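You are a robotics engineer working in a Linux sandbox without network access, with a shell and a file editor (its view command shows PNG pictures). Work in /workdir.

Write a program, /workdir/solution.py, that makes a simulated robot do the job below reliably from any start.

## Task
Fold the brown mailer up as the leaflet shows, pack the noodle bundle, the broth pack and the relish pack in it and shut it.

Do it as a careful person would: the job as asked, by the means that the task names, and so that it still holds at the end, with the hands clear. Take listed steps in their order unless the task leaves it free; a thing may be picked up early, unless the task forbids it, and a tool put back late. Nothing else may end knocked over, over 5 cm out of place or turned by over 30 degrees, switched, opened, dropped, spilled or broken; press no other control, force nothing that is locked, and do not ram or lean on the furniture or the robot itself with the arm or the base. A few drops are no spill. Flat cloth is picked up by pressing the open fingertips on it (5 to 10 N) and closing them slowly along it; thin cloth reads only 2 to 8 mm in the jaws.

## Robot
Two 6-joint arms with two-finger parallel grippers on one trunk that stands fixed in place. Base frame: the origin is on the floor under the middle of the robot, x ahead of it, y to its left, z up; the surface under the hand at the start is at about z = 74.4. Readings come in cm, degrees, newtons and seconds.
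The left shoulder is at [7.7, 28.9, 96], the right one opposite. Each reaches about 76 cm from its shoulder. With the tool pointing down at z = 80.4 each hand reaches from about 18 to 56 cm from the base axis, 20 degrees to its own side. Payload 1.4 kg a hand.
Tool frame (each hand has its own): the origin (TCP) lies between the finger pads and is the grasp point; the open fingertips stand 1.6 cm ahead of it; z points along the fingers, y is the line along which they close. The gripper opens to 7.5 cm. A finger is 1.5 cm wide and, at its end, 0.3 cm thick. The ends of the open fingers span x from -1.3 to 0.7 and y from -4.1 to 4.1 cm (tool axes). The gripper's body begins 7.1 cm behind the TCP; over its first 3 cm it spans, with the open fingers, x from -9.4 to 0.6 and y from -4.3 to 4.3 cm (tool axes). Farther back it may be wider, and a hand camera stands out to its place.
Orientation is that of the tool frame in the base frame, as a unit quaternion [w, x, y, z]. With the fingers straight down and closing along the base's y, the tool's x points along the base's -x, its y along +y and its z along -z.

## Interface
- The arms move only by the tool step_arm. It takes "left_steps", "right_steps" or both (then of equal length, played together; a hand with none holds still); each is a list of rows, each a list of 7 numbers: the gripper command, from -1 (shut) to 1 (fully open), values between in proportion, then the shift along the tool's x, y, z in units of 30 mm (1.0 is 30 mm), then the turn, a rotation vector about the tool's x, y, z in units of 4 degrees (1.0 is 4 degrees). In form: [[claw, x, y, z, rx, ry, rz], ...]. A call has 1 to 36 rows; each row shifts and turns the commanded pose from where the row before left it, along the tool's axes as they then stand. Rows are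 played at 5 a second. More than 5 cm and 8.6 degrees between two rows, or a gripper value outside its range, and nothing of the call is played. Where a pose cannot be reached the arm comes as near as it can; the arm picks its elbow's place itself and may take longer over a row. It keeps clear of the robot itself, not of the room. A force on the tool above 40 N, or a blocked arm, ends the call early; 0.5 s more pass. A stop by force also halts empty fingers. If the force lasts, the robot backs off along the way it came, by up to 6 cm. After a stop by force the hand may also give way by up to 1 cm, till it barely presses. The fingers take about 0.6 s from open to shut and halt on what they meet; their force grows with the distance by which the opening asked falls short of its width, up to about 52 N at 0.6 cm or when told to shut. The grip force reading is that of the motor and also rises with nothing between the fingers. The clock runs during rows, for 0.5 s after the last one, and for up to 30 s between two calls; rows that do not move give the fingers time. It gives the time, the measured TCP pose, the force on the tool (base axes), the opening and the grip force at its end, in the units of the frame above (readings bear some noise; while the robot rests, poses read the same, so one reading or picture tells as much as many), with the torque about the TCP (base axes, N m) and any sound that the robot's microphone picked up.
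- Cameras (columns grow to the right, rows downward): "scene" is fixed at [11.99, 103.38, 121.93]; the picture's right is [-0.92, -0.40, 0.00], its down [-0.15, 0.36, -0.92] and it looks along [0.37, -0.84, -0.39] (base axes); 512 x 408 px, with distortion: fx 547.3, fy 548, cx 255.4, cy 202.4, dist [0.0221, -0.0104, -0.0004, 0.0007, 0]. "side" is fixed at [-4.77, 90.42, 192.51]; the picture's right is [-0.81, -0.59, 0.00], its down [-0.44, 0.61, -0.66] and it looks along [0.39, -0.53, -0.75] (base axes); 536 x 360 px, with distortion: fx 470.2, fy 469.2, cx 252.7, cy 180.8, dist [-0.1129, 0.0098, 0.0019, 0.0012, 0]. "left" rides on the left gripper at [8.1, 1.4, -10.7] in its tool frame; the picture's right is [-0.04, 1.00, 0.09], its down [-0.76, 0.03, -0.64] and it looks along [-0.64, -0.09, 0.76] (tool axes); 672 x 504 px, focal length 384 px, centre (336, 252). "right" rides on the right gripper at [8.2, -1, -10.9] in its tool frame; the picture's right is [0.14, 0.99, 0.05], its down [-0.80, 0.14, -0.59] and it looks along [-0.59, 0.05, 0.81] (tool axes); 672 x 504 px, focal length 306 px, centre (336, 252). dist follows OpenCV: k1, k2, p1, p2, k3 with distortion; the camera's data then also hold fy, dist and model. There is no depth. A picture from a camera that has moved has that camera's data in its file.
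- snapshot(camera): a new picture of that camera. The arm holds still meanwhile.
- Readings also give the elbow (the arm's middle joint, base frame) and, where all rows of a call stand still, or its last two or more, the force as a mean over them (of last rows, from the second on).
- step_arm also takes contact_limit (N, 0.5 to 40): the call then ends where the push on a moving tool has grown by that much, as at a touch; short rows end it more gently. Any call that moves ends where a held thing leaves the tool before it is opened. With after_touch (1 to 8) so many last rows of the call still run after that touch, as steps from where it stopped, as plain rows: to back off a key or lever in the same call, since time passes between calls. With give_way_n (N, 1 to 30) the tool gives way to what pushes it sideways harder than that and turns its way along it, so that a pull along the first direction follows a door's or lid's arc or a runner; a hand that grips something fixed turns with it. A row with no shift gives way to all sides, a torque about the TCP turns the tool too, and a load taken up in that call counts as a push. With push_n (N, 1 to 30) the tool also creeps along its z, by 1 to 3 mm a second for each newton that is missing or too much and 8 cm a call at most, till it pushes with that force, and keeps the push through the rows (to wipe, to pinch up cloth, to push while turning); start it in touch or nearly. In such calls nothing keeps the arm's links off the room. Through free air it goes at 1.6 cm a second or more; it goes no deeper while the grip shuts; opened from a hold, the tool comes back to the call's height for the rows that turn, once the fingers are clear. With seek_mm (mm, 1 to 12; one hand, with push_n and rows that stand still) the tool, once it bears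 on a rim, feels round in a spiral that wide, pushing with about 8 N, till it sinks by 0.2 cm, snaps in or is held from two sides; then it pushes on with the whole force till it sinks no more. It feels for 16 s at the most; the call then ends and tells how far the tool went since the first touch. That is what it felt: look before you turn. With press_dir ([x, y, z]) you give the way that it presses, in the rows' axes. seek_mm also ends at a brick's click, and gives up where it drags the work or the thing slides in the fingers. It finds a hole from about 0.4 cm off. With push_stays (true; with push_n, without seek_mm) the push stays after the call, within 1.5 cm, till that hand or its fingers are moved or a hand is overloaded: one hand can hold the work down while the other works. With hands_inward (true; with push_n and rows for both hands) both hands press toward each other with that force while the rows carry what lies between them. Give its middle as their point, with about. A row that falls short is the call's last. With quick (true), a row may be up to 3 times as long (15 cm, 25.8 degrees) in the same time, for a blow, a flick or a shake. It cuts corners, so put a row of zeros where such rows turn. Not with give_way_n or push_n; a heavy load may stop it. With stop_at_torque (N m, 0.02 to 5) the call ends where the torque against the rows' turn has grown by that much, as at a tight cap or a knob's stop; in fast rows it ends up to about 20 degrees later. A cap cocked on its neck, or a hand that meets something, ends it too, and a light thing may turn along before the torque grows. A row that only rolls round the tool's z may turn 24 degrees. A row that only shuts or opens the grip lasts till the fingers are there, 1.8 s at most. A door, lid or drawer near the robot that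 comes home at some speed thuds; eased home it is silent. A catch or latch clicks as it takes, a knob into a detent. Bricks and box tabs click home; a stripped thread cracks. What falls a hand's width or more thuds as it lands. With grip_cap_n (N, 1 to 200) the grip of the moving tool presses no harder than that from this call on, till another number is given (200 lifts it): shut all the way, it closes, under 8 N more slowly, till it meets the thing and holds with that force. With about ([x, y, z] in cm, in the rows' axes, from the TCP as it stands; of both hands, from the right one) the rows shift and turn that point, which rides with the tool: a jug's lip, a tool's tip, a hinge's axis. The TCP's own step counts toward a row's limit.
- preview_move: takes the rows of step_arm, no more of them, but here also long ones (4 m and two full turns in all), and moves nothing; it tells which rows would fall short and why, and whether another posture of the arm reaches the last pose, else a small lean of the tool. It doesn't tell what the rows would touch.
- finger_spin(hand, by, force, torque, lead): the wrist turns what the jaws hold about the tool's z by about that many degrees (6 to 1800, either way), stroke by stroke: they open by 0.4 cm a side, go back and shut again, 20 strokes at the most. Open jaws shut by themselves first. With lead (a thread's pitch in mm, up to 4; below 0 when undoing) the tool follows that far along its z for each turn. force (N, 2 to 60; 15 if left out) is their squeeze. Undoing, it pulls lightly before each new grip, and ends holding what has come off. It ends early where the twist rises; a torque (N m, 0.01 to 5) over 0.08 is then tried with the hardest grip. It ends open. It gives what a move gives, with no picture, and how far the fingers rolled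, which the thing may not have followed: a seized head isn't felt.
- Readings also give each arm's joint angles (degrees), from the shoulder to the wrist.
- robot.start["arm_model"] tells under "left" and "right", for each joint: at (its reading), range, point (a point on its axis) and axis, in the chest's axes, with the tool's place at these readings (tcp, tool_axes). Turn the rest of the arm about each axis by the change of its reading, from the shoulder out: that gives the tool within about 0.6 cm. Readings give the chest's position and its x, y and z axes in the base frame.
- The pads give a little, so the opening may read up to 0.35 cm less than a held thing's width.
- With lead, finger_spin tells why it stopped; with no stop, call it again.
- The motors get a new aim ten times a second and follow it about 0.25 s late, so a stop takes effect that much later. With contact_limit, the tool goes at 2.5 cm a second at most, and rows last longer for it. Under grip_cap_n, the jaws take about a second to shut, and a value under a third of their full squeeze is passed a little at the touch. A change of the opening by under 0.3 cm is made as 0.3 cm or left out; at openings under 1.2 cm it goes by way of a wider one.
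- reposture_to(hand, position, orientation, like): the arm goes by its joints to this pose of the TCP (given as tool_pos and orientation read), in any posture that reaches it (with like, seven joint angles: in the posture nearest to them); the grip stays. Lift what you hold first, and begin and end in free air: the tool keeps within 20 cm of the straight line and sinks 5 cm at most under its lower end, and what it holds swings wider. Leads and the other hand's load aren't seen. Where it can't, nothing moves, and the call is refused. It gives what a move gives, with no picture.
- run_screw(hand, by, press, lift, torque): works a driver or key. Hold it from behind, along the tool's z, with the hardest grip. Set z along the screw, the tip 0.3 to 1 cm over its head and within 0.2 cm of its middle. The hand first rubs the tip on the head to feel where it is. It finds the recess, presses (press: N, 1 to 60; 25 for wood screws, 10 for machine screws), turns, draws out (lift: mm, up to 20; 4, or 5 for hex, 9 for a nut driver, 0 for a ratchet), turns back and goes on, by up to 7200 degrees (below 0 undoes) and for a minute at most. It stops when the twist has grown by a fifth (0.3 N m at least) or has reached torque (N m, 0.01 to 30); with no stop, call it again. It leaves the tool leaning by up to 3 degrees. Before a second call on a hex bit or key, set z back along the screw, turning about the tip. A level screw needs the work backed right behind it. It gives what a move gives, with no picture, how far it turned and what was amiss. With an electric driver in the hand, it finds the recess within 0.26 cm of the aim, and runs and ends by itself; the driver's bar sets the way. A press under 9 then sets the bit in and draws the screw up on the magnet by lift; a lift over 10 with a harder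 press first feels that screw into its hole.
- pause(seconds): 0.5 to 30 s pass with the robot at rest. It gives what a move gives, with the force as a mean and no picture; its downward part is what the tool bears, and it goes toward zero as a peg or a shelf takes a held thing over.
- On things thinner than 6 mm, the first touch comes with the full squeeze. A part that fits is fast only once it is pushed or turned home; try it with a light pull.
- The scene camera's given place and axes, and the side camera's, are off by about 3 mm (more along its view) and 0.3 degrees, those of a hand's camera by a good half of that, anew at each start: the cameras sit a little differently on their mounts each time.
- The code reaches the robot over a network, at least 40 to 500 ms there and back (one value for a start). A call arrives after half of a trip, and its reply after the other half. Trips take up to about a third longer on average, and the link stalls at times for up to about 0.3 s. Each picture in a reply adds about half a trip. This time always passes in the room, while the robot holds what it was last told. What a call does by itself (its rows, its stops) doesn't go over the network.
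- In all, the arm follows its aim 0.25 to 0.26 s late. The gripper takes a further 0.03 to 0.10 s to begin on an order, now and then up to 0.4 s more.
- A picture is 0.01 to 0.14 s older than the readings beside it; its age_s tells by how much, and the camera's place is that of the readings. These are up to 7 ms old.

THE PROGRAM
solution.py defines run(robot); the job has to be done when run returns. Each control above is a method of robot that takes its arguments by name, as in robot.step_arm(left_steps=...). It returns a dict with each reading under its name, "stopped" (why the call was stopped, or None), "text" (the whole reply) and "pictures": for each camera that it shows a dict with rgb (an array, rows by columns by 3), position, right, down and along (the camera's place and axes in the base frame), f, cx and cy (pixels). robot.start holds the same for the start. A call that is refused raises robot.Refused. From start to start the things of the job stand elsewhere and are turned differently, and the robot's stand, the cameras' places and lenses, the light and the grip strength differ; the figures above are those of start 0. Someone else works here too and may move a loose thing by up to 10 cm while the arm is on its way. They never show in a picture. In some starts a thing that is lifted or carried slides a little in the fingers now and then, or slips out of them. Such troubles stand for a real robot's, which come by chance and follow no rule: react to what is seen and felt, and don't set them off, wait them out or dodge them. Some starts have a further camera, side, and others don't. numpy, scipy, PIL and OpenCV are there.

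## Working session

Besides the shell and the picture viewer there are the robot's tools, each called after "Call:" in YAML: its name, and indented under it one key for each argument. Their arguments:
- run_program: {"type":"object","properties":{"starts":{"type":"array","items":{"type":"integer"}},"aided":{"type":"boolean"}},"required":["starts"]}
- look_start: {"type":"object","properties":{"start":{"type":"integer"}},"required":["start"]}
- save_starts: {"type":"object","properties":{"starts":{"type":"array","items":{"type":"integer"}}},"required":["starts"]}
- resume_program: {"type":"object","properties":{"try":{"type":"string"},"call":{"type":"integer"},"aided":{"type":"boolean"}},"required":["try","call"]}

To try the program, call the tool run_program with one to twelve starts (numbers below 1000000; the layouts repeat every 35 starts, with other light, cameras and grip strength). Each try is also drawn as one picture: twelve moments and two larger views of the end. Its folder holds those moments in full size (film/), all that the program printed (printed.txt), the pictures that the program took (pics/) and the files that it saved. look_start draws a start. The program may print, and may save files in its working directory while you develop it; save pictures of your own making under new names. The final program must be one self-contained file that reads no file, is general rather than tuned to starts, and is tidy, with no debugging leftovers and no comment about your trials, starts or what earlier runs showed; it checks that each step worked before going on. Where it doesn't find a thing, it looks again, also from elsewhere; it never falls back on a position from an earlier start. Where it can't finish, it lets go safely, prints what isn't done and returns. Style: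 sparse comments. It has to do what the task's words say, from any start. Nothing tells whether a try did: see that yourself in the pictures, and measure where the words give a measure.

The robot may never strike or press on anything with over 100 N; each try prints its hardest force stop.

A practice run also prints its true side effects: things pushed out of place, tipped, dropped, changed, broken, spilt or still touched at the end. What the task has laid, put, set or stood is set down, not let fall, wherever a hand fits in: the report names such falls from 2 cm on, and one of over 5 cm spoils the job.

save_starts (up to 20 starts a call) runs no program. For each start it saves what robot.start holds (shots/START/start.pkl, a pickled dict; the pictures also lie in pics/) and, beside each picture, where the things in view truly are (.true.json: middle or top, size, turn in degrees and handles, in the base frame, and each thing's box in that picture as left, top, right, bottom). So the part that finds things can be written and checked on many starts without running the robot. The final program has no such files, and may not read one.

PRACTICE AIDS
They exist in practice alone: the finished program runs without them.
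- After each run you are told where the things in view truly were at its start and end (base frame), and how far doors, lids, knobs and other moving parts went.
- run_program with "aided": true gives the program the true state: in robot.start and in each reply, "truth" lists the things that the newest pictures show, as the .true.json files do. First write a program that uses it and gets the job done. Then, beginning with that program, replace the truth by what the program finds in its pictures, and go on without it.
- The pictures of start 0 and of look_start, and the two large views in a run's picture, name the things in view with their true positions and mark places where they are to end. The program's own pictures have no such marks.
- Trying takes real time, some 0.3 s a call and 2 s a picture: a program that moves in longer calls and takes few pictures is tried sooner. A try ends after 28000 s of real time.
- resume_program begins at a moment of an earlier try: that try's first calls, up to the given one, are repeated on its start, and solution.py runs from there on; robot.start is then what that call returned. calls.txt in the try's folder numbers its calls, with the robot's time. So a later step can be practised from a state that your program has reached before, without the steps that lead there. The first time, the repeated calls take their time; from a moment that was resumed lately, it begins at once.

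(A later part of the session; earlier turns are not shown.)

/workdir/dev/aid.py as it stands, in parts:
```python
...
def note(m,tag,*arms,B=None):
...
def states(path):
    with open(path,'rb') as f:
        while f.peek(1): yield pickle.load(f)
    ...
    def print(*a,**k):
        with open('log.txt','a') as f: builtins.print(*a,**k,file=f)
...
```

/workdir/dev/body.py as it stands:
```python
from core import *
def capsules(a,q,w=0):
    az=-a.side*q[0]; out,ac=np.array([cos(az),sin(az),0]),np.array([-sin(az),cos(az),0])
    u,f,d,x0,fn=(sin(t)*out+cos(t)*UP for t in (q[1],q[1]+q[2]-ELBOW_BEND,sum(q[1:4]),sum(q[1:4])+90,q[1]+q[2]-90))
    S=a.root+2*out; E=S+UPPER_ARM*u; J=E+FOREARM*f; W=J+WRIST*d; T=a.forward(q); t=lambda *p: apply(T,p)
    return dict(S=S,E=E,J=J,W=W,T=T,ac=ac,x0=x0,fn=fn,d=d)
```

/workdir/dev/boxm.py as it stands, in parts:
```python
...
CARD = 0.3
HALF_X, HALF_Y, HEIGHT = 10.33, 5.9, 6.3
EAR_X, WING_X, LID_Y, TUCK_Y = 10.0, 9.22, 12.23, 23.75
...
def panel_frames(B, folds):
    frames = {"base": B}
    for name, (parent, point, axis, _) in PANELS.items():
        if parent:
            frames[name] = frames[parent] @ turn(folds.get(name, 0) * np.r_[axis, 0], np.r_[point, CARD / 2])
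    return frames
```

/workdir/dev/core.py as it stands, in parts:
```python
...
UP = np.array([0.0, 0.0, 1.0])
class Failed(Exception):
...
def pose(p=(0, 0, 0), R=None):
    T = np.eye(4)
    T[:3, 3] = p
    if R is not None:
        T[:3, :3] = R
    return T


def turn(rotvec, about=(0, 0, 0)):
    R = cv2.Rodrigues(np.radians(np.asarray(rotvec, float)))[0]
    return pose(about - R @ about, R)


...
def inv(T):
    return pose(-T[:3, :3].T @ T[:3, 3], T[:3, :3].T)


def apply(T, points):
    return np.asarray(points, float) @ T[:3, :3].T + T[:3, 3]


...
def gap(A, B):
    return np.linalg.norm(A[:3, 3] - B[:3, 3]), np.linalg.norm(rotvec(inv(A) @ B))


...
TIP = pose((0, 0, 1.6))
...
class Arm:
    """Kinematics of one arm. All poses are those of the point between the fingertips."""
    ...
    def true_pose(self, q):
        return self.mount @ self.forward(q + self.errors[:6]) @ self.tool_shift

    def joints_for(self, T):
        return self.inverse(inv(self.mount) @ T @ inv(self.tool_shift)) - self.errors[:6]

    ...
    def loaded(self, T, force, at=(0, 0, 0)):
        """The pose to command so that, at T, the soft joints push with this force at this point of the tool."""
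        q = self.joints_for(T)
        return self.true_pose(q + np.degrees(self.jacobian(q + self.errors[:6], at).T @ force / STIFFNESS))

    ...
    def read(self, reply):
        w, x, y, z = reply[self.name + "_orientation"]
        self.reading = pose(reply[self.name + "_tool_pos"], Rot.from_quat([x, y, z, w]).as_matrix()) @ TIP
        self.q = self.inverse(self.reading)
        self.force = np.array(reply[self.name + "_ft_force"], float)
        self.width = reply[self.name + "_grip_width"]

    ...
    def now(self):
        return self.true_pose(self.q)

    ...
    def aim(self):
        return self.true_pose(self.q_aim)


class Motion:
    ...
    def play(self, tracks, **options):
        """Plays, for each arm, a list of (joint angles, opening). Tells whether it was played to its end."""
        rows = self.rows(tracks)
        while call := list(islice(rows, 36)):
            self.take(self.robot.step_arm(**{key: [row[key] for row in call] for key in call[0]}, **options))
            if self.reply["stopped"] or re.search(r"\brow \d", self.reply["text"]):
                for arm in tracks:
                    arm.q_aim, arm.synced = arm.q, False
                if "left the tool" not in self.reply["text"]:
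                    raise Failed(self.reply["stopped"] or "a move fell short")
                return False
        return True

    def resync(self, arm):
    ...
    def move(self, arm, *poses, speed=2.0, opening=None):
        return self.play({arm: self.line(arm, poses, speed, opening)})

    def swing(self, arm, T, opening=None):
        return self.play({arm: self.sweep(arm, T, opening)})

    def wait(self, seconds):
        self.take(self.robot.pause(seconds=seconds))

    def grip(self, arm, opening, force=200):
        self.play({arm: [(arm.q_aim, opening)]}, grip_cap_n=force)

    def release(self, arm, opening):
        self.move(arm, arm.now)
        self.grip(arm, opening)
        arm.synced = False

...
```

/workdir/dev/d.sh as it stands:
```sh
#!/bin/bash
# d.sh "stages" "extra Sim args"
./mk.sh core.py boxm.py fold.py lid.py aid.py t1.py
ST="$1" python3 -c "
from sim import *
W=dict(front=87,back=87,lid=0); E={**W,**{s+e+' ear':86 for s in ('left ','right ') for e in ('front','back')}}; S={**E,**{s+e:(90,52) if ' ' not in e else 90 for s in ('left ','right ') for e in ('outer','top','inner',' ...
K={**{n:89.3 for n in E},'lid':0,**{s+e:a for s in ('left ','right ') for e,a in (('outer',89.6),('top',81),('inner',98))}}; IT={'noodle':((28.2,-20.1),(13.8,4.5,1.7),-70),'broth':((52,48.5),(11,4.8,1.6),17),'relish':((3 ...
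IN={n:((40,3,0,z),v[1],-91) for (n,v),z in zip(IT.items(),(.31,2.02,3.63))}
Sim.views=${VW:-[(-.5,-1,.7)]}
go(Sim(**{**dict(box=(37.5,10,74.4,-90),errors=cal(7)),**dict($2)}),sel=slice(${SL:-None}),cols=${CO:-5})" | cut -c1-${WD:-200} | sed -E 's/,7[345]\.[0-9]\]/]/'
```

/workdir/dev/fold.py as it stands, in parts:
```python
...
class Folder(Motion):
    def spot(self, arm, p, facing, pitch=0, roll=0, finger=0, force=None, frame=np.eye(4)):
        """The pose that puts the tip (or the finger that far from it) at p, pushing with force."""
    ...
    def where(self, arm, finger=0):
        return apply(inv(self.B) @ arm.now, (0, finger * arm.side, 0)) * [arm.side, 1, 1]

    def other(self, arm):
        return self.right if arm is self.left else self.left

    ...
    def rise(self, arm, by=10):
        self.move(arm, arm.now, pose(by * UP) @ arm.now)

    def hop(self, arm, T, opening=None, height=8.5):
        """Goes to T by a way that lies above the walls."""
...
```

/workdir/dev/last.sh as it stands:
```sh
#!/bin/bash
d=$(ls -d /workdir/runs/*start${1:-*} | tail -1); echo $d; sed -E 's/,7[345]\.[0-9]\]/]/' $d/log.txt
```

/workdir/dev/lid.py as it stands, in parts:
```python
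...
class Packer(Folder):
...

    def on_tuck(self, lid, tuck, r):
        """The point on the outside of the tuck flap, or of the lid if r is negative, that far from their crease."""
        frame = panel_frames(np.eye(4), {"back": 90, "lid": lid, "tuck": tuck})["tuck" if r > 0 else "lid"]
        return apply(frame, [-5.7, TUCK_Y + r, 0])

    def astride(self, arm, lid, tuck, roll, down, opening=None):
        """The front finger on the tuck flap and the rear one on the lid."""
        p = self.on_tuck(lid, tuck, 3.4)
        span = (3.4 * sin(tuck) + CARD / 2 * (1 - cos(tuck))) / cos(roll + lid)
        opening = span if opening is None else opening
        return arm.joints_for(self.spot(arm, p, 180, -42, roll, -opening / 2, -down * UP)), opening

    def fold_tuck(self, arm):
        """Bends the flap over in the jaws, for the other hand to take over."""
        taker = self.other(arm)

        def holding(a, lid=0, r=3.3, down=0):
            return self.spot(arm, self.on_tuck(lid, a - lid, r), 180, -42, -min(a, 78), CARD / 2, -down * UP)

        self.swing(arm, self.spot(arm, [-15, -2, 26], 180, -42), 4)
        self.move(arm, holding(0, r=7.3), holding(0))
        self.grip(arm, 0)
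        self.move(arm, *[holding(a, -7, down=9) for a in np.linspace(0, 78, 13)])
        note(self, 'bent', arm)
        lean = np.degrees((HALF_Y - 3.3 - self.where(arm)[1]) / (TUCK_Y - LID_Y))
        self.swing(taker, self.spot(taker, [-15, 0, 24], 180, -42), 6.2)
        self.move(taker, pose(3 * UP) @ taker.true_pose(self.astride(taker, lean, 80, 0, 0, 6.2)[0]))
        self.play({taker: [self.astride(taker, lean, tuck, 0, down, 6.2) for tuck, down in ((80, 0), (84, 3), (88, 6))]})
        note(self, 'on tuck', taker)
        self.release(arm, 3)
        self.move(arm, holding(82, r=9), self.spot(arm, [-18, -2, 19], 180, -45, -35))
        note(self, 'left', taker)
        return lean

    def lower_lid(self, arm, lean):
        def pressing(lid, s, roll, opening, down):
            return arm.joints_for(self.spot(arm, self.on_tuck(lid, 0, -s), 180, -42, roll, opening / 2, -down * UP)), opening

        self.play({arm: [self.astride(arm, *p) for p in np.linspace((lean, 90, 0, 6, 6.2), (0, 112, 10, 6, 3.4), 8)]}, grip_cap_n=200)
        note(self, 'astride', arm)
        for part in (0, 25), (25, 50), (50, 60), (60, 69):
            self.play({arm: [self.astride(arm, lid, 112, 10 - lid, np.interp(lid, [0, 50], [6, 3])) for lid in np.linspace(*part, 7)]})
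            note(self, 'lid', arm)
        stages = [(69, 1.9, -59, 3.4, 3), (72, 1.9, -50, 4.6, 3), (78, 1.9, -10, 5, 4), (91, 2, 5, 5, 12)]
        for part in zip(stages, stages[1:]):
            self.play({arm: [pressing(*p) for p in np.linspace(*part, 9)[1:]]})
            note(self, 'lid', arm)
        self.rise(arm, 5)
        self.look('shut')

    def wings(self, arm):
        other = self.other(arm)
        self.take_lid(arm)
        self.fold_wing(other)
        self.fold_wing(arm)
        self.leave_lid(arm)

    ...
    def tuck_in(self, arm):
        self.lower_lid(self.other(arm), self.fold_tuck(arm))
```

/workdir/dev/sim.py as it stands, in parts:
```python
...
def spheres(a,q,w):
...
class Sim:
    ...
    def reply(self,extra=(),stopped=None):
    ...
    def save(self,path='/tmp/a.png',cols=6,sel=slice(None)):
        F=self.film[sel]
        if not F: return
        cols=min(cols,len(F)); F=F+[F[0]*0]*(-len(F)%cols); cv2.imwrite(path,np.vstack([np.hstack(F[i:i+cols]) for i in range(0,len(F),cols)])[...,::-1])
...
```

View /tmp/a.png

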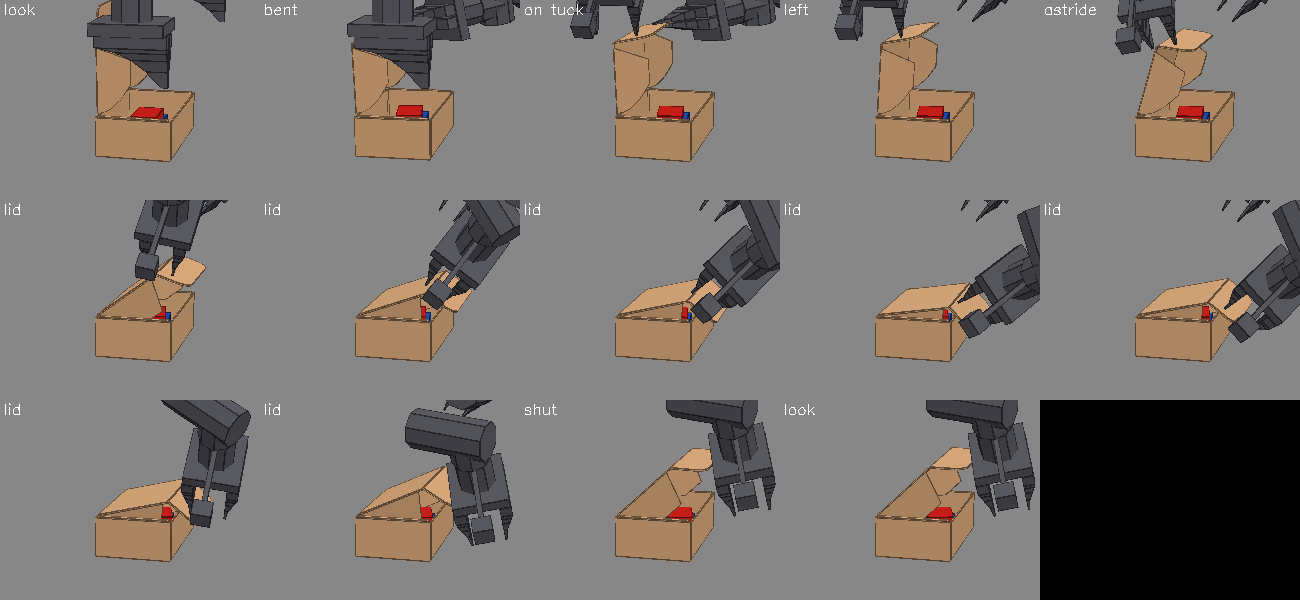

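```bash
cd /workdir/dev; python3 - <<'E'
s=open('lid.py').read()
a=s.index("    def astride("); b=s.index("    def wings(")
s=s[:a]+'''    def fold_tuck(self, arm):
        """Bends the flap over in the jaws; the other hand presses it on and grips it together with the lid."""
        taker = self.other(arm)

        def holding(a, lid=0, r=3.3, down=0):
            return self.spot(arm, self.on_tuck(lid, a - lid, r), 180, -42, -min(a, 78), CARD / 2, -down * UP)

        def pressing(tuck, down, opening=6.2, roll=0):
            return taker.joints_for(self.spot(taker, self.on_tuck(-2, tuck, 3.9), 180, -42, roll, -opening / 2, -down * UP)), opening

        self.swing(arm, self.spot(arm, [-15, -2, 26], 180, -42), 4)
        self.move(arm, holding(0, r=7.3), holding(0))
        self.grip(arm, 0)
        self.move(arm, *[holding(a, -7, down=9) for a in np.linspace(0, 78, 13)])
        note(self, 'bent', arm)
        self.swing(taker, self.spot(taker, [-15, 0, 24], 180, -42), 6.2)
        self.move(taker, pose(3 * UP) @ taker.true_pose(pressing(78, 0)[0]))
        self.stages(taker, pressing, (74, 0), (88, 6))
        self.release(arm, 3)
        self.move(arm, holding(82, r=9), self.spot(arm, [-18, -2, 19], 180, -45, -35))
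        note(self, 'left', taker)
        self.stages(taker, pressing, (88, 6, 6.2, 0), (114, 8, 6.2, 6), (114, 7, 3.4, 6), grip_cap_n=7)
        self.grip(taker, 2.6, 7)
        note(self, 'astride', taker)

    def lower_lid(self, arm):
        hinge, span = np.array([0, HALF_Y, HEIGHT + CARD / 2]), arm.width
        _, y, z = self.where(arm, span / 2) - hinge
        first, held = np.degrees(np.arctan2(CARD / 2 - y, z)), inv(self.B) @ arm.now

        def swung(lid):
            force = self.B[:3, :3] @ apply(turn([lid, 0, 0]), [0, -2, np.interp(lid, [10, 50], [-6, -3])])
            return arm.loaded(self.B @ turn([lid - first, 0, 0], hinge) @ held, force)

        def pressing(lid, roll, opening, down):
            return arm.joints_for(self.spot(arm, self.on_tuck(lid, 0, -2.2), 180, -42, roll, opening / 2, -down * UP)), opening

        for part in (first, 25), (25, 50), (50, 60), (60, 68):
            self.move(arm, *map(swung, np.linspace(*part, 7)))
            note(self, 'lid', arm)
        self.stages(arm, pressing, (68, -60, span, 3), (71, -50, 4.8, 3), (78, -10, 5.2, 4), (91, 5, 5.2, 12))
        self.rise(arm, 5)
        self.look('shut')

'''+s[b:]
s=s.replace('''        self.lower_lid(self.other(arm), self.fold_tuck(arm))''','''        self.fold_tuck(arm)
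        self.lower_lid(self.other(arm))''')
open('lid.py','w').write(s)
s=open('core.py').read()
s=s.replace('''    def wait(self''','''    def stages(self, arm, posture, *stages, **options):
        """Plays the (joint angles, opening) that posture gives while its arguments glide from stage to stage."""
        for part in zip(stages, stages[1:]):
            self.play({arm: [posture(*p) for p in np.linspace(*part, 9)[1:]]}, **options)
            note(self, 'stage', arm)

    def wait(self''')
open('core.py','w').write(s)
E
VW="[(-1,-.25,.25)]" ./d.sh "tuck_in(R) wait(3) look" "box=(42,3,74.4,-91),folds={**K,'left wing':100,'right wing':100},lock=1,items=IN"
```

```text
look t1 box[42.0,3.0]-91/0 F89 B89 LFe90 RFe90 LBe90 RBe90 Lo90 Lt81 Li98 Ro90 Rt81 Ri98 Lw100 Rw100
  !! 12 FORCE>40
bent t12 box[43.0,2.5]-91/0 lid-2 tuck81 |r [ 6.1 3.2 17.4] F[ 2 -1 9] w0.24/0 R:tuck
stage t19 box[43.0,2.6]-91/0 lid-1 tuck80 |l [-6.3 4.5 18.9] F[-1 0 9] L:tuck R:tuck
left t25 box[43.1,2.6]-91/0 lid6 tuck89 |l [-6.3 3.6 17.6] F[ 0 -1 4] L:tuck R:tuck
stage t27 box[43.1,2.6]-91/0 lid11 tuck116 |l [-6.4 3.3 14.8] F[ 0 -1 5] L:tuck
stage t29 box[43.1,2.6]-91/0 |l [-6.4 2.4 14.9] F[ 1 -1 4] w4.57/0 L:lid L:tuck
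astride t30 box[43.2,2.5]-91/0 Lw99 Rw99 |l [-6.5 2.3 15. ] F[ 1 -1 4] w4.43/0 L:lid L:tuck
lid t32 box[43.1,2.6]-91/0 lid43 |l [-6.5 -1.5 12.4] F[2 0 2] w3.72/0 L:lid L:tuck
lid t35 box[43.1,2.8]-91/0 lid63 tuck115 |l [-6.6 -3.5 9.7] F[ 0 -1 2] w3.29/0 L:lid L:tuck
lid t37 box[43.8,2.7]-91/0 lid69 tuck113 |l [-6.6 -4.2 9. ] F[ 0 -2 3] w2.93/0 L:lid L:tuck
lid t40 box[44.5,2.4]-93/0 Lw100 Rw100 |l [-6.5 -4.6 9.1] F[ 0 -1 4] w2.73/0 !PLATFORM_left_J_-0.4 L:lid L:tuck
stage t42 box[44.6,2.4]-93/4 lid79 tuck98 |l [-6.4 -7.5 6.7] F[1 1 2] !PLATFORM_left_J_-2.2 L:lid
stage t44 box[44.7,2.4]-93/0 lid47 tuck73 |l [ -6.9 -10.6 6.4] F[0 0 0] L:lid L:tuck
stage t46 box[45.2,2.3]-95/0 lid57 tuck78 |l [ -8.2 -13.5 3.2] F[ 0 -1 0] L:tuck
shut t48 box[45.2,2.3]-95/0 lid47 tuck68 L:tuck
look t51 box[45.2,2.3]-95/0
```

```bash
cd /workdir/dev; python3 - <<'E'
s=open('lid.py').read()
a=s.index("    def on_tuck("); b=s.index("    def wings(")
s=s[:a]+'''    def on_tuck(self, x, lid, tuck, r):
        """The point on the outside of the tuck flap, or of the lid if r is negative, that far from their crease."""
        frame = panel_frames(np.eye(4), {"back": 90, "lid": lid, "tuck": tuck})["tuck" if r > 0 else "lid"]
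        return apply(frame, [x, TUCK_Y + r, 0])

    def fold_tuck(self, arm):
        """Bends the flap over in the jaws; the other hand presses it on and grips it together with the lid."""
        taker = self.other(arm)

        def holding(a, lid=0, r=3.3, down=0):
            return self.spot(arm, self.on_tuck(-6, lid, a - lid, r), 180, -42, -min(a, 78), CARD / 2, -down * UP)

        def pressing(tuck, down, opening=6.2, roll=0):
            T = self.spot(taker, self.on_tuck(-2, -2, tuck, 3.9), 180, -42, roll, -opening / 2, -down * UP)
            return taker.joints_for(T), opening

        self.swing(arm, self.spot(arm, [-15, -2, 26], 180, -42), 4)
        self.move(arm, holding(0, r=7.3), holding(0))
        self.grip(arm, 0)
        self.move(arm, *[holding(a, -7, down=9) for a in np.linspace(0, 78, 13)])
        self.look('bent')
        self.swing(taker, self.spot(taker, [-15, 0, 24], 180, -42), 6.2)
        self.move(taker, pose(3 * UP) @ taker.true_pose(pressing(78, 0)[0]))
        self.stages(taker, pressing, (74, 0), (88, 6))
        self.release(arm, 3)
        self.move(arm, holding(82, r=9), self.spot(arm, [-18, -2, 19], 180, -45, -35))
        note(self, 'left', taker)
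        self.stages(taker, pressing, (88, 6, 6.2, 0), (114, 8, 6.2, 6), (114, 7, 3.2, 6), grip_cap_n=5)
        self.grip(taker, taker.width, 10)
        note(self, 'astride', taker)

    def lower_lid(self, arm):
        """Swings the lid down till the flap's edge is behind the front wall; the other hand presses it home."""
        presser, hinge = self.other(arm), np.array([0, HALF_Y, HEIGHT + CARD / 2])
        _, y, z = self.where(arm, arm.width / 2) - hinge
        first, radius, held = np.degrees(np.arctan2(CARD / 2 - y, z)), np.hypot(y, z), inv(self.B) @ arm.now

        def swung(lid):
            force = self.B[:3, :3] @ apply(turn([lid, 0, 0]), [0, -np.interp(lid, [30, 66], [0.5, 2.5]), np.interp(lid, [30, 55], [-6, -4])])
            return arm.loaded(self.B @ turn([lid - first, 0, 0], hinge) @ held, force)

        def pressing(lid, down=0):
            return self.spot(presser, self.on_tuck(-5, lid, 0, -5.5) + 0.4 * UP, 180, -42, force=-down * UP)

        for part in (first, 25), (25, 50), (50, 60), (60, 68):
            self.move(arm, *map(swung, np.linspace(*part, 7)))
            note(self, 'lid', arm)
        _, y, z = self.where(arm, arm.width / 2) - hinge
        self.B = self.B @ pose([0, y + np.sqrt(max(0, radius ** 2 - z ** 2)), 0])
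        self.hop(presser, pressing(50), 0, 17)
        self.move(presser, pressing(62), pressing(70, 4), speed=1)
        note(self, 'pressing', presser)
        self.grip(arm, arm.width + 1.2)
        self.move(arm, arm.now, self.B @ pose([-arm.side * 2, -2, 1.5]) @ inv(self.B) @ arm.now,
                  self.spot(arm, [-16, -8, 14], 180, -42, -30))
        note(self, 'gone', presser)
        self.move(presser, pressing(80, 7), pressing(92, 16), speed=1)
        note(self, 'home', presser)
        self.rise(presser, 6)
        self.look('shut')

'''+s[b:]
open('lid.py','w').write(s)
E
VW="[(-1,-.25,.25)]" ./d.sh "tuck_in(R) wait(3) look" "box=(41,3,74.4,-91),folds={**K,'left wing':100,'right wing':100},lock=1,items=IN"
```

```text
look t1 box[41.0,3.0]-91/0 F89 B89 LFe90 RFe90 LBe90 RBe90 Lo90 Lt81 Li98 Ro90 Rt81 Ri98 Lw100 Rw100
bent t12 box[41.8,2.6]-91/0 lid-2 tuck81 R:tuck
stage t19 box[41.8,2.6]-91/0 lid-1 tuck80 |l [-2.3 5.5 18.7] F[-2 0 7] L:tuck R:tuck
left t25 box[41.9,2.6]-91/0 lid5 tuck85 |l [-2.2 4.6 17.9] F[ 1 -1 5] L:tuck R:tuck
stage t27 box[41.9,2.6]-91/0 lid12 tuck116 |l [-2.3 4. 15.1] F[ 0 -2 6] L:tuck
stage t29 box[41.9,2.6]-91/0 lid9 |l [-2.3 2.9 15.5] F[ 1 -2 6] w3.67/0 L:lid L:tuck
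astride t30 box[41.9,2.6]-91/0 |l [-2.3 3. 15.5] F[ 1 -2 6] L:lid L:tuck
lid t32 box[42.0,2.6]-91/0 lid27 |l [-2.4 0.1 14.1] F[ 1 -2 6] L:lid L:tuck
lid t35 box[42.4,2.7]-91/0 lid55 tuck112 |l [-2.4 -3. 10.7] F[ 0 -1 2] w3.79/0 L:lid L:tuck
lid t37 box[42.8,2.9]-91/0 lid67 tuck104 |l [-2.4 -4.2 9.1] F[ 1 -1 1] w3.78/0 L:lid L:tuck
lid t40 box[43.6,2.9]-92/0 lid73 tuck101 |l [-2.5 -4.8 8.2] F[ 0 -1 2] L:lid L:tuck
pressing t46 box[43.6,3.0]-92/0 lid74 |r [ 6. -1. 8.7] F[0 0 4] L:front L:lid L:tuck R:lid
gone t50 box[43.6,3.0]-92/0 tuck99 |r [ 6. -0.6 8.6] F[0 0 2] L:front L:tuck R:lid
home t52 box[43.3,2.7]-93/0 lid93 tuck87 Rw131 |r [ 6.5 -1.2 5.4] F[ 1 0 14] R:lid
shut t54 box[43.3,2.7]-93/0 lid83 tuck95 Rw101 R:lid
look t57 box[43.3,2.7]-93/0
```

```bash
cd /workdir/dev; cat > x.py <<'E'
def _x(self,arm):
    self.release(arm,4); self.rise(arm,5); o=self.other(arm); self.move(o,self.spot(o,[-20,0,16],180,-45))
Folder.x=_x
E
printf '042_start7\nx(R) look tuck_in(R) wait(20) look\n' > cfg.txt; ./mk.sh core.py boxm.py fold.py lid.py aid.py t1.py x.py
```

```text
(no output)
```

Call:
resume_program:
  try: "042_start7"
  call: 325
  aided: true

```text
start 7: the program ran to its end; ended at 675 s after 27 calls; force stops 0; side effects: kit box lid is still touched; kit box flap is still touched; kit box front is still touched; picture: runs/048_start7/film.png
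truly, at the start (base frame, cm): brown mailer middle [38.1, 10.5, 75.0], turned -102.0 degrees; noodle bundle middle [30.3, -18.6, 75.7], turned -50.0 degrees; brown mailer inside top [38.5, 10.4, 75.1], turned -102.0 degrees; broth pack middle [52.0, 48.5, 75.6], turned 17.0 degrees; relish pack middle [38.9, -39.1, 75.6], turned -151.0 degrees; brown mailer right inner wall middle [33.7, -9.5, 75.0], turned to 0.0 degrees (shut 90.0, open 0.0); brown mailer right wall top middle [34.5, -6.1, 75.0], turned to 0.0 degrees (shut 90.0, open 0.0); brown mailer right outer wall middle [35.2, -2.7, 75.0], turned to -0.0 degrees (shut 90.0, open 0.0); brown mailer right front ear middle [26.7, 0.0, 75.0], turned to -0.0 degrees (shut 90.0, open 0.0); brown mailer right back ear middle [44.1, -3.8, 75.0], turned to 0.0 degrees (shut 90.0, open 0.0); brown mailer front wall middle [29.3, 12.4, 75.0], turned to 0.0 degrees (shut 90.0, open 0.0); brown mailer left front ear middle [32.1, 24.7, 75.0], turned to -0.0 degrees (shut 90.0, open 0.0); brown mailer left outer wall middle [41.0, 23.6, 75.0], turned to -0.0 degrees (shut 90.0, open 0.0); brown mailer right lid wing middle [53.2, -4.7, 75.0], turned to 0.0 degrees (shut 90.0, open 0.0); brown mailer left wall top middle [41.7, 27.0, 75.0], turned to 0.0 degrees (shut 90.0, open 0.0); brown mailer back wall middle [47.0, 8.5, 75.0], turned to -0.0 degrees (shut 90.0, open 0.0)
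truly, at the end (base frame, cm): brown mailer middle [43.9, 4.1, 75.0], turned -95.0 degrees; broth pack middle [43.4, 4.4, 77.6], turned -96.0 degrees; relish pack middle [43.4, 3.7, 79.1], turned -96.0 degrees; brown mailer tuck flap middle [39.3, 4.5, 83.1], turned to 114.3 degrees (shut 90.0, open 0.0); brown mailer right lid wing middle [42.7, -4.5, 81.6], turned to 102.7 degrees (shut 90.0, open 0.0); brown mailer lid middle [44.5, 4.0, 83.6], turned to 65.5 degrees (shut 90.0, open 0.0); brown mailer right wall top middle [42.9, -5.9, 81.3], turned to 81.5 degrees (shut 90.0, open 0.0); brown mailer left lid wing middle [44.3, 12.8, 81.6], turned to 102.7 degrees (shut 90.0, open 0.0); brown mailer front wall middle [38.0, 4.7, 78.1], turned to 89.6 degrees (shut 90.0, open 0.0); brown mailer left wall top middle [44.8, 14.1, 81.3], turned to 82.1 degrees (shut 90.0, open 0.0); brown mailer right inner wall middle [43.0, -5.5, 78.3], turned to 97.8 degrees (shut 90.0, open 0.0); brown mailer right outer wall middle [42.9, -6.2, 78.2], turned to 89.6 degrees (shut 90.0, open 0.0); brown mailer left inner wall middle [44.8, 13.7, 78.3], turned to 97.2 degrees (shut 90.0, open 0.0); brown mailer right front ear middle [39.7, -5.6, 78.0], turned to 89.5 degrees (shut 90.0, open 0.0); brown mailer left outer wall middle [44.9, 14.4, 78.2], turned to 89.6 degrees (shut 90.0, open 0.0); brown mailer back wall middle [49.7, 3.5, 78.1], turned to 90.6 degrees (shut 90.0, open 0.0)
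truly, parts that move: brown mailer right inner wall turns from 90 (shut) to 0 (open) degrees: 0 at the start, 0 to 97.9 on the way, 97.8 at the end; brown mailer right wall top turns from 90 (shut) to 0 (open) degrees: 0 at the start, 0 to 81.5 on the way, 81.5 at the end; brown mailer right outer wall turns from 90 (shut) to 0 (open) degrees: -0 at the start, -0 to 89.6 on the way, 89.6 at the end; brown mailer right front ear turns from 90 (shut) to 0 (open) degrees: -0 at the start, -0 to 89.5 on the way, 89.5 at the end; brown mailer right back ear turns from 90 (shut) to 0 (open) degrees: 0 at the start, 0 to 0 on the way, 0 at the end; brown mailer front wall turns from 90 (shut) to 0 (open) degrees: 0 at the start, 0 to 89.9 on the way, 89.6 at the end; brown mailer left front ear turns from 90 (shut) to 0 (open) degrees: -0 at the start, -0 to -0 on the way, -0 at the end; brown mailer left outer wall turns from 90 (shut) to 0 (open) degrees: -0 at the start, -0 to 89.6 on the way, 89.6 at the end
```

```bash
cd /workdir/dev; ./last.sh
```

```text
/workdir/runs/048_start7
resumed 1.4899999999999793
look t622 box[42.7,4.2]-94/0 B90 RFe90 Lo90 Lt82 Li97 Ro90 Rt81 Ri98 lid1 tuck2 Lw103 Rw103
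look t628 box[42.7,4.2]-94/0 tuck16
bent t638 box[42.7,4.2]-94/0 B89 lid-6 tuck86
stage t645 box[42.6,4.2]-94/0 F90 tuck87 |l [-2.2 5.8 19.1] F[-3 -1 10]
left t652 box[42.6,4.2]-94/0 lid-1 tuck92 |l [-2.2 5.2 18.2] F[ 0 -2 4]
stage t654 box[42.6,4.2]-94/0 lid7 tuck115 |l [-2.7 4. 15. ] F[ 0 -4 5]
stage t656 box[43.3,4.2]-95/0 B90 lid10 |l [-2.5 2.3 14.8] F[1 0 4] w4.88/7
astride t658 box[43.3,4.2]-95/0 |l [-2.5 2.3 14.8] F[0 0 6]
lid t660 box[43.3,4.2]-95/0 lid29 |l [-2.6 -0.4 13.1] F[0 1 5]
lid t662 box[43.3,4.2]-95/0 lid54 |l [-2.6 -2.8 9.9] F[2 1 2]
lid t664 box[43.3,4.2]-95/0 lid62 |l [-2.7 -3.3 8.6] F[1 1 2]
lid t667 box[43.9,4.1]-95/0 lid65 |l [-2.6 -3.7 8.2] F[ 0 -1 5]
pressing t674 box[43.9,4.1]-95/0 |r [5.1 0.4 9.3] F[0 1 2]
  !! 675 left hand out of reach, approached as far as the arm can: row 1 (row 1: the arm can't take that pose from this posture; short by 0.0 cm and 5.0 degrees)
FAILED a move fell short
```

```bash
cd /workdir/dev; cat lg.py; tail -4 ../runs/048_start7/calls.txt; cat > /tmp/q.py <<'E'
from sim import *
exec(open('aid.py').read())
S=list(states('/workdir/runs/048_start7/state.pkl'))
for s in S[-6:]:
    r=s[2]; A={'left':Arm('left',1),'right':Arm('right',-1)}
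    print(r['clock'],r['left_joint angles'],s[1]['left']['q_aim'].round(),r['right_joint angles'])
    (n,p,rr),(n2,p2,r2)=[spheres(A[h],s[1][h]['q_aim'],s[1][h]['opening']) for h in A]
    D=np.linalg.norm(p[:,None]-p2,axis=2)-rr[:,None]-r2; a,b=np.unravel_index(D.argmin(),D.shape); print('  ',n[a],n2[b],D.min().round(1))
    D=np.linalg.norm(np.maximum(0,np.c_[p[:,0]-14,np.abs(p[:,1])-45,np.abs(p[:,2]-86.8)-2.5]),axis=1)-rr-1.4; print('  plat',n[D.argmin()],D.min().round(1),p[D.argmin()])
E
./py /tmp/q.py
```

```text
exec(open('/workdir/dev/core.py').read()+open('/workdir/dev/aid.py').read().split("if 'sim' not in sys.modules:\n    import builtins")[0])
import glob
def run_(n): return list(states(glob.glob(f'/workdir/runs/{n:03d}_*/state.pkl')[0]))
349 669.9 s step_arm
350 671.5 s step_arm
351 673.7 s step_arm
352 675.2 s step_armTraceback (most recent call last):
  File "/tmp/q.py", line 2, in <module>
    exec(open('aid.py').read())
    ~~~~^^^^^^^^^^^^^^^^^^^^^^^
  File "<string>", line 74, in <module>
NameError: name 'Folder' is not defined. Did you mean: 'filter'?
```

```bash
cd /workdir/dev; sed -i "s/^exec(open('aid.py').read())/from lg import states/" /tmp/q.py; cp /tmp/q.py q.py; sed -i "s#'/workdir/runs/048_start7/state.pkl'#__import__('glob').glob(f'/workdir/runs/{int(sys.argv[1]):03d}_*/state.pkl')[0]#" q.py; ./py q.py 48
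```

```text
666.9 [33.4, 18.8, 0.0, 159.0, -64.6, 74.6, -71.7] [ 33.  20. 159. -62.  76. -72.] [17.3, -10.3, 0.0, 138.2, 7.1, 58.4, -68.2]
   rail rail 15.4
  plat J 1.4 [19.35 18.79 96.25]
668.0 [33.4, 18.8, 0.0, 159.0, -64.6, 74.6, -71.7] [ 33.  20. 159. -62.  76. -72.] [17.3, -10.3, 0.0, 138.3, 7.1, 58.4, -68.2]
   rail rail 15.3
  plat J 1.4 [19.35 18.79 96.25]
669.9 [33.4, 18.8, 0.0, 159.0, -64.6, 74.7, -71.7] [ 33.  20. 159. -62.  76. -72.] [27.9, 29.6, 0.0, 83.4, 43.8, 54.5, -48.5]
   rail rail 9.9
  plat J 1.4 [19.35 18.79 96.25]
671.5 [33.4, 18.8, 0.0, 159.0, -64.6, 74.7, -71.7] [ 33.  20. 159. -62.  76. -72.] [27.9, 33.6, 0.0, 91.0, 32.2, 54.5, -48.4]
   rail rail 6.9
  plat J 1.4 [19.35 18.79 96.25]
673.7 [33.5, 18.8, 0.0, 159.0, -64.5, 74.7, -71.7] [ 33.  20. 159. -62.  76. -72.] [28.5, 33.4, 0.0, 96.1, 25.0, 55.8, -47.5]
   rail rail 4.9
  plat J 1.4 [19.35 18.79 96.25]
675.2 [33.3, 18.2, 0.0, 158.9, -65.0, 74.4, -72.1] [ 33.  20. 159. -62.  76. -72.] [28.5, 33.5, 0.0, 96.1, 25.0, 55.9, -47.5]
   slide rail 4.9
  plat J 1.4 [19.35 18.79 96.25]
```

```bash
cd /workdir/dev; python3 - <<'E'
s=open('core.py').read()
a=s.index('            if self.reply["stopped"] or re.search'); b=s.index("        return True\n")
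s=s[:a]+'''            short = np.array([(0, 0), *re.findall(r"short by ([\\d.]+) cm and ([\\d.]+) deg", self.reply["text"])], float)
            for arm in tracks:
                arm.synced &= len(short) == 1 and not self.reply["stopped"]
            if "now the measured one" in self.reply["text"] or (short > (2, 12)).any():
                for arm in tracks:
                    arm.q_aim = arm.q
                if "left the tool" not in self.reply["text"]:
                    raise Failed(self.reply["stopped"] or "a move fell short")
                return False
'''+s[b:]
open('core.py','w').write(s)
E
cat > x.py <<'E'
def _x(self,arm):
    presser=self.other(arm)
    def pressing(lid, down=0):
        return self.spot(presser, self.on_tuck(-5, lid, 0, -5.5) + 0.4 * UP, 180, -42, force=-down * UP)
    print(gap(arm.now@inv(TIP),arm.aim@inv(TIP)))
    self.move(presser,pressing(70,7)); note(self,'p',presser,arm)
    self.move(arm, arm.now, self.B @ pose([-arm.side * 2, -2, 1.5]) @ inv(self.B) @ arm.now, self.spot(arm, [-16, -8, 14], 180, -42, -30))
    note(self, 'gone', presser); print(arm.q-arm.q_aim)
    self.move(presser, pressing(80, 7), pressing(92, 16), speed=1)
    note(self, 'home', presser)
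    self.rise(presser, 6)
    self.look('shut')
Folder.x=_x
E
printf '048_start7\nx(L) wait(25) look\n' > cfg.txt; ./mk.sh core.py boxm.py fold.py lid.py aid.py t1.py x.py; grep -h -o "!!.*" ../runs/*/log.txt | cut -c1-230 | sed -E 's/[0-9.]+/N/g' | sort | uniq -c
```

```text
      1 !! N None ['left hand out of reach, approached as far as the arm can: row N (row N: joint N at its end (N is at the shoulder); short by N cm and N degrees)']
      2 !! N heard: click, click
      2 !! N left hand out of reach, approached as far as the arm can: row N (row N: the arm can't take that pose from this posture; short by N cm and N degrees)
      1 !! N left hand out of reach, approached as far as the arm can: row N (row N: the arm would meet the robot's body; short by N cm and N degrees)
      1 !! N stopped in row N (left hand): the held thing left the tool; the commanded pose is now the measured one
      1 !! N stopped in row N (left hand): the held thing left the tool; the commanded pose is now the measured one ['stopped in row N (left hand): the held thing left the tool; the commanded pose is now the measured one']
      2 !! N stopped in row N (right hand): the held thing left the tool; the commanded pose is now the measured one
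      1 !! N stops so far: N, the hardest at N N stopped in row N (left hand): the force on the tool passed its limit at N N (the readings are from after the stop); the commanded pose is now the measured one
      2 !! N stops so far: N, the hardest at N N stopped in row N (right hand): the force on the tool passed its limit at N N (the readings are from after the stop); the commanded pose is now the measured one
      4 !! N the left forearm leant on something, up to N N
      1 !! N the right forearm leant on something, up to N N
```

Call:
resume_program:
  try: "048_start7"
  call: 352
  aided: true

```text
start 7: the program ran to its end; ended at 711 s after 5 calls; force stops 0; side effects: none; picture: runs/049_start7/film.png
truly, at the start (base frame, cm): brown mailer middle [38.1, 10.5, 75.0], turned -102.0 degrees; noodle bundle middle [30.3, -18.6, 75.7], turned -50.0 degrees; brown mailer inside top [38.5, 10.4, 75.1], turned -102.0 degrees; broth pack middle [52.0, 48.5, 75.6], turned 17.0 degrees; relish pack middle [38.9, -39.1, 75.6], turned -151.0 degrees; brown mailer right inner wall middle [33.7, -9.5, 75.0], turned to 0.0 degrees (shut 90.0, open 0.0); brown mailer right wall top middle [34.5, -6.1, 75.0], turned to 0.0 degrees (shut 90.0, open 0.0); brown mailer right outer wall middle [35.2, -2.7, 75.0], turned to -0.0 degrees (shut 90.0, open 0.0); brown mailer right front ear middle [26.7, 0.0, 75.0], turned to -0.0 degrees (shut 90.0, open 0.0); brown mailer right back ear middle [44.1, -3.8, 75.0], turned to 0.0 degrees (shut 90.0, open 0.0); brown mailer front wall middle [29.3, 12.4, 75.0], turned to 0.0 degrees (shut 90.0, open 0.0); brown mailer left front ear middle [32.1, 24.7, 75.0], turned to -0.0 degrees (shut 90.0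, open 0.0); brown mailer left outer wall middle [41.0, 23.6, 75.0], turned to -0.0 degrees (shut 90.0, open 0.0); brown mailer right lid wing middle [53.2, -4.7, 75.0], turned to 0.0 degrees (shut 90.0, open 0.0); brown mailer left wall top middle [41.7, 27.0, 75.0], turned to 0.0 degrees (shut 90.0, open 0.0); brown mailer back wall middle [47.0, 8.5, 75.0], turned to -0.0 degrees (shut 90.0, open 0.0)
truly, at the end (base frame, cm): brown mailer middle [43.3, 3.8, 75.0], turned -98.0 degrees; noodle bundle middle [43.2, 3.6, 76.0], turned -97.0 degrees; brown mailer inside top [43.7, 3.8, 75.1], turned -98.0 degrees; broth pack middle [42.8, 4.2, 77.6], turned -98.0 degrees; relish pack middle [42.9, 3.5, 79.1], turned -98.0 degrees; brown mailer right wall top middle [42.0, -6.1, 81.3], turned to 81.5 degrees (shut 90.0, open 0.0); brown mailer lid middle [43.4, 3.8, 81.0], turned to 91.1 degrees (shut 90.0, open 0.0); brown mailer right lid wing middle [42.2, -4.8, 78.8], turned to 102.7 degrees (shut 90.0, open 0.0); brown mailer right inner wall middle [42.1, -5.7, 78.3], turned to 97.8 degrees (shut 90.0, open 0.0); brown mailer right outer wall middle [42.0, -6.4, 78.2], turned to 89.6 degrees (shut 90.0, open 0.0); brown mailer right back ear middle [45.2, -6.5, 77.9], turned to 89.5 degrees (shut 90.0, open 0.0); brown mailer right front ear middle [38.7, -5.6, 78.0], turned to 89.5 degrees (shut 90.0, open 0.0); brown mailer back wall middle [49.1, 3.1, 78.1], turned to 91.2 degrees (shut 90.0, open 0.0); brown mailer tuck flap middle [37.7, 4.6, 78.0], turned to 88.5 degrees (shut 90.0, open 0.0); brown mailer front wall middle [37.4, 4.6, 78.1], turned to 89.2 degrees (shut 90.0, open 0.0); brown mailer left wall top middle [44.7, 13.8, 81.3], turned to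 82.1 degrees (shut 90.0, open 0.0)
truly, parts that move: brown mailer right inner wall turns from 90 (shut) to 0 (open) degrees: 0 at the start, 0 to 97.9 on the way, 97.8 at the end; brown mailer right wall top turns from 90 (shut) to 0 (open) degrees: 0 at the start, 0 to 81.5 on the way, 81.5 at the end; brown mailer right outer wall turns from 90 (shut) to 0 (open) degrees: -0 at the start, -0 to 89.6 on the way, 89.6 at the end; brown mailer right front ear turns from 90 (shut) to 0 (open) degrees: -0 at the start, -0 to 89.5 on the way, 89.5 at the end; brown mailer right back ear turns from 90 (shut) to 0 (open) degrees: 0 at the start, 0 to 89.5 on the way, 89.5 at the end; brown mailer front wall turns from 90 (shut) to 0 (open) degrees: 0 at the start, 0 to 89.9 on the way, 89.2 at the end; brown mailer left front ear turns from 90 (shut) to 0 (open) degrees: -0 at the start, -0 to -0 on the way, -0 at the end; brown mailer left outer wall turns from 90 (shut) to 0 (open) degrees: -0 at the start, -0 to 89.6 on the way, 89.6 at the end
```

```bash
cd /workdir/dev; ./last.sh
```

```text
/workdir/runs/049_start7
  !! 675 left hand out of reach, approached as far as the arm can: row 1 (row 1: the arm can't take that pose from this posture; short by 0.0 cm and 5.0 degrees)
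resumed 0.06999999999998074
look t675 box[43.9,4.1]-95/0 F90 RBe90 Lt82 Li97 Ro90 Rt82 Ri98 lid66 tuck114 Lw103 Rw103 B91
(np.float64(3.2898802292252998), np.float64(6.359513612882728))
p t676 box[43.9,4.1]-95/0 RFe90 lid69 |r [5.3 1.1 8.6] F[0 1 6] |l [-2.5 -3.4 8.9] F[ 0 -1 2]
gone t679 box[43.9,4.1]-95/0 lid70 tuck103 |r [5.4 1.1 8.5] F[0 1 4]
[-2.99  0.48  4.7  -6.33 -4.66 -3.22]
home t682 box[43.3,3.8]-98/0 lid91 tuck88 |r [5.7 0.8 6.4] F[ 3 0 21]
shut t684 box[43.3,3.8]-98/0
look t710 box[43.3,3.8]-98/0
```

```bash
cd /workdir; python3 -c "
from PIL import Image
im=Image.open('runs/049_start7/film.png'); print(im.size); w,h=im.size; im.crop((0,int(h*.55),w,h)).resize((1000,int(1000*.45*h/w))).save('/tmp/a.png')"
```

```text
(1280, 1000)
```

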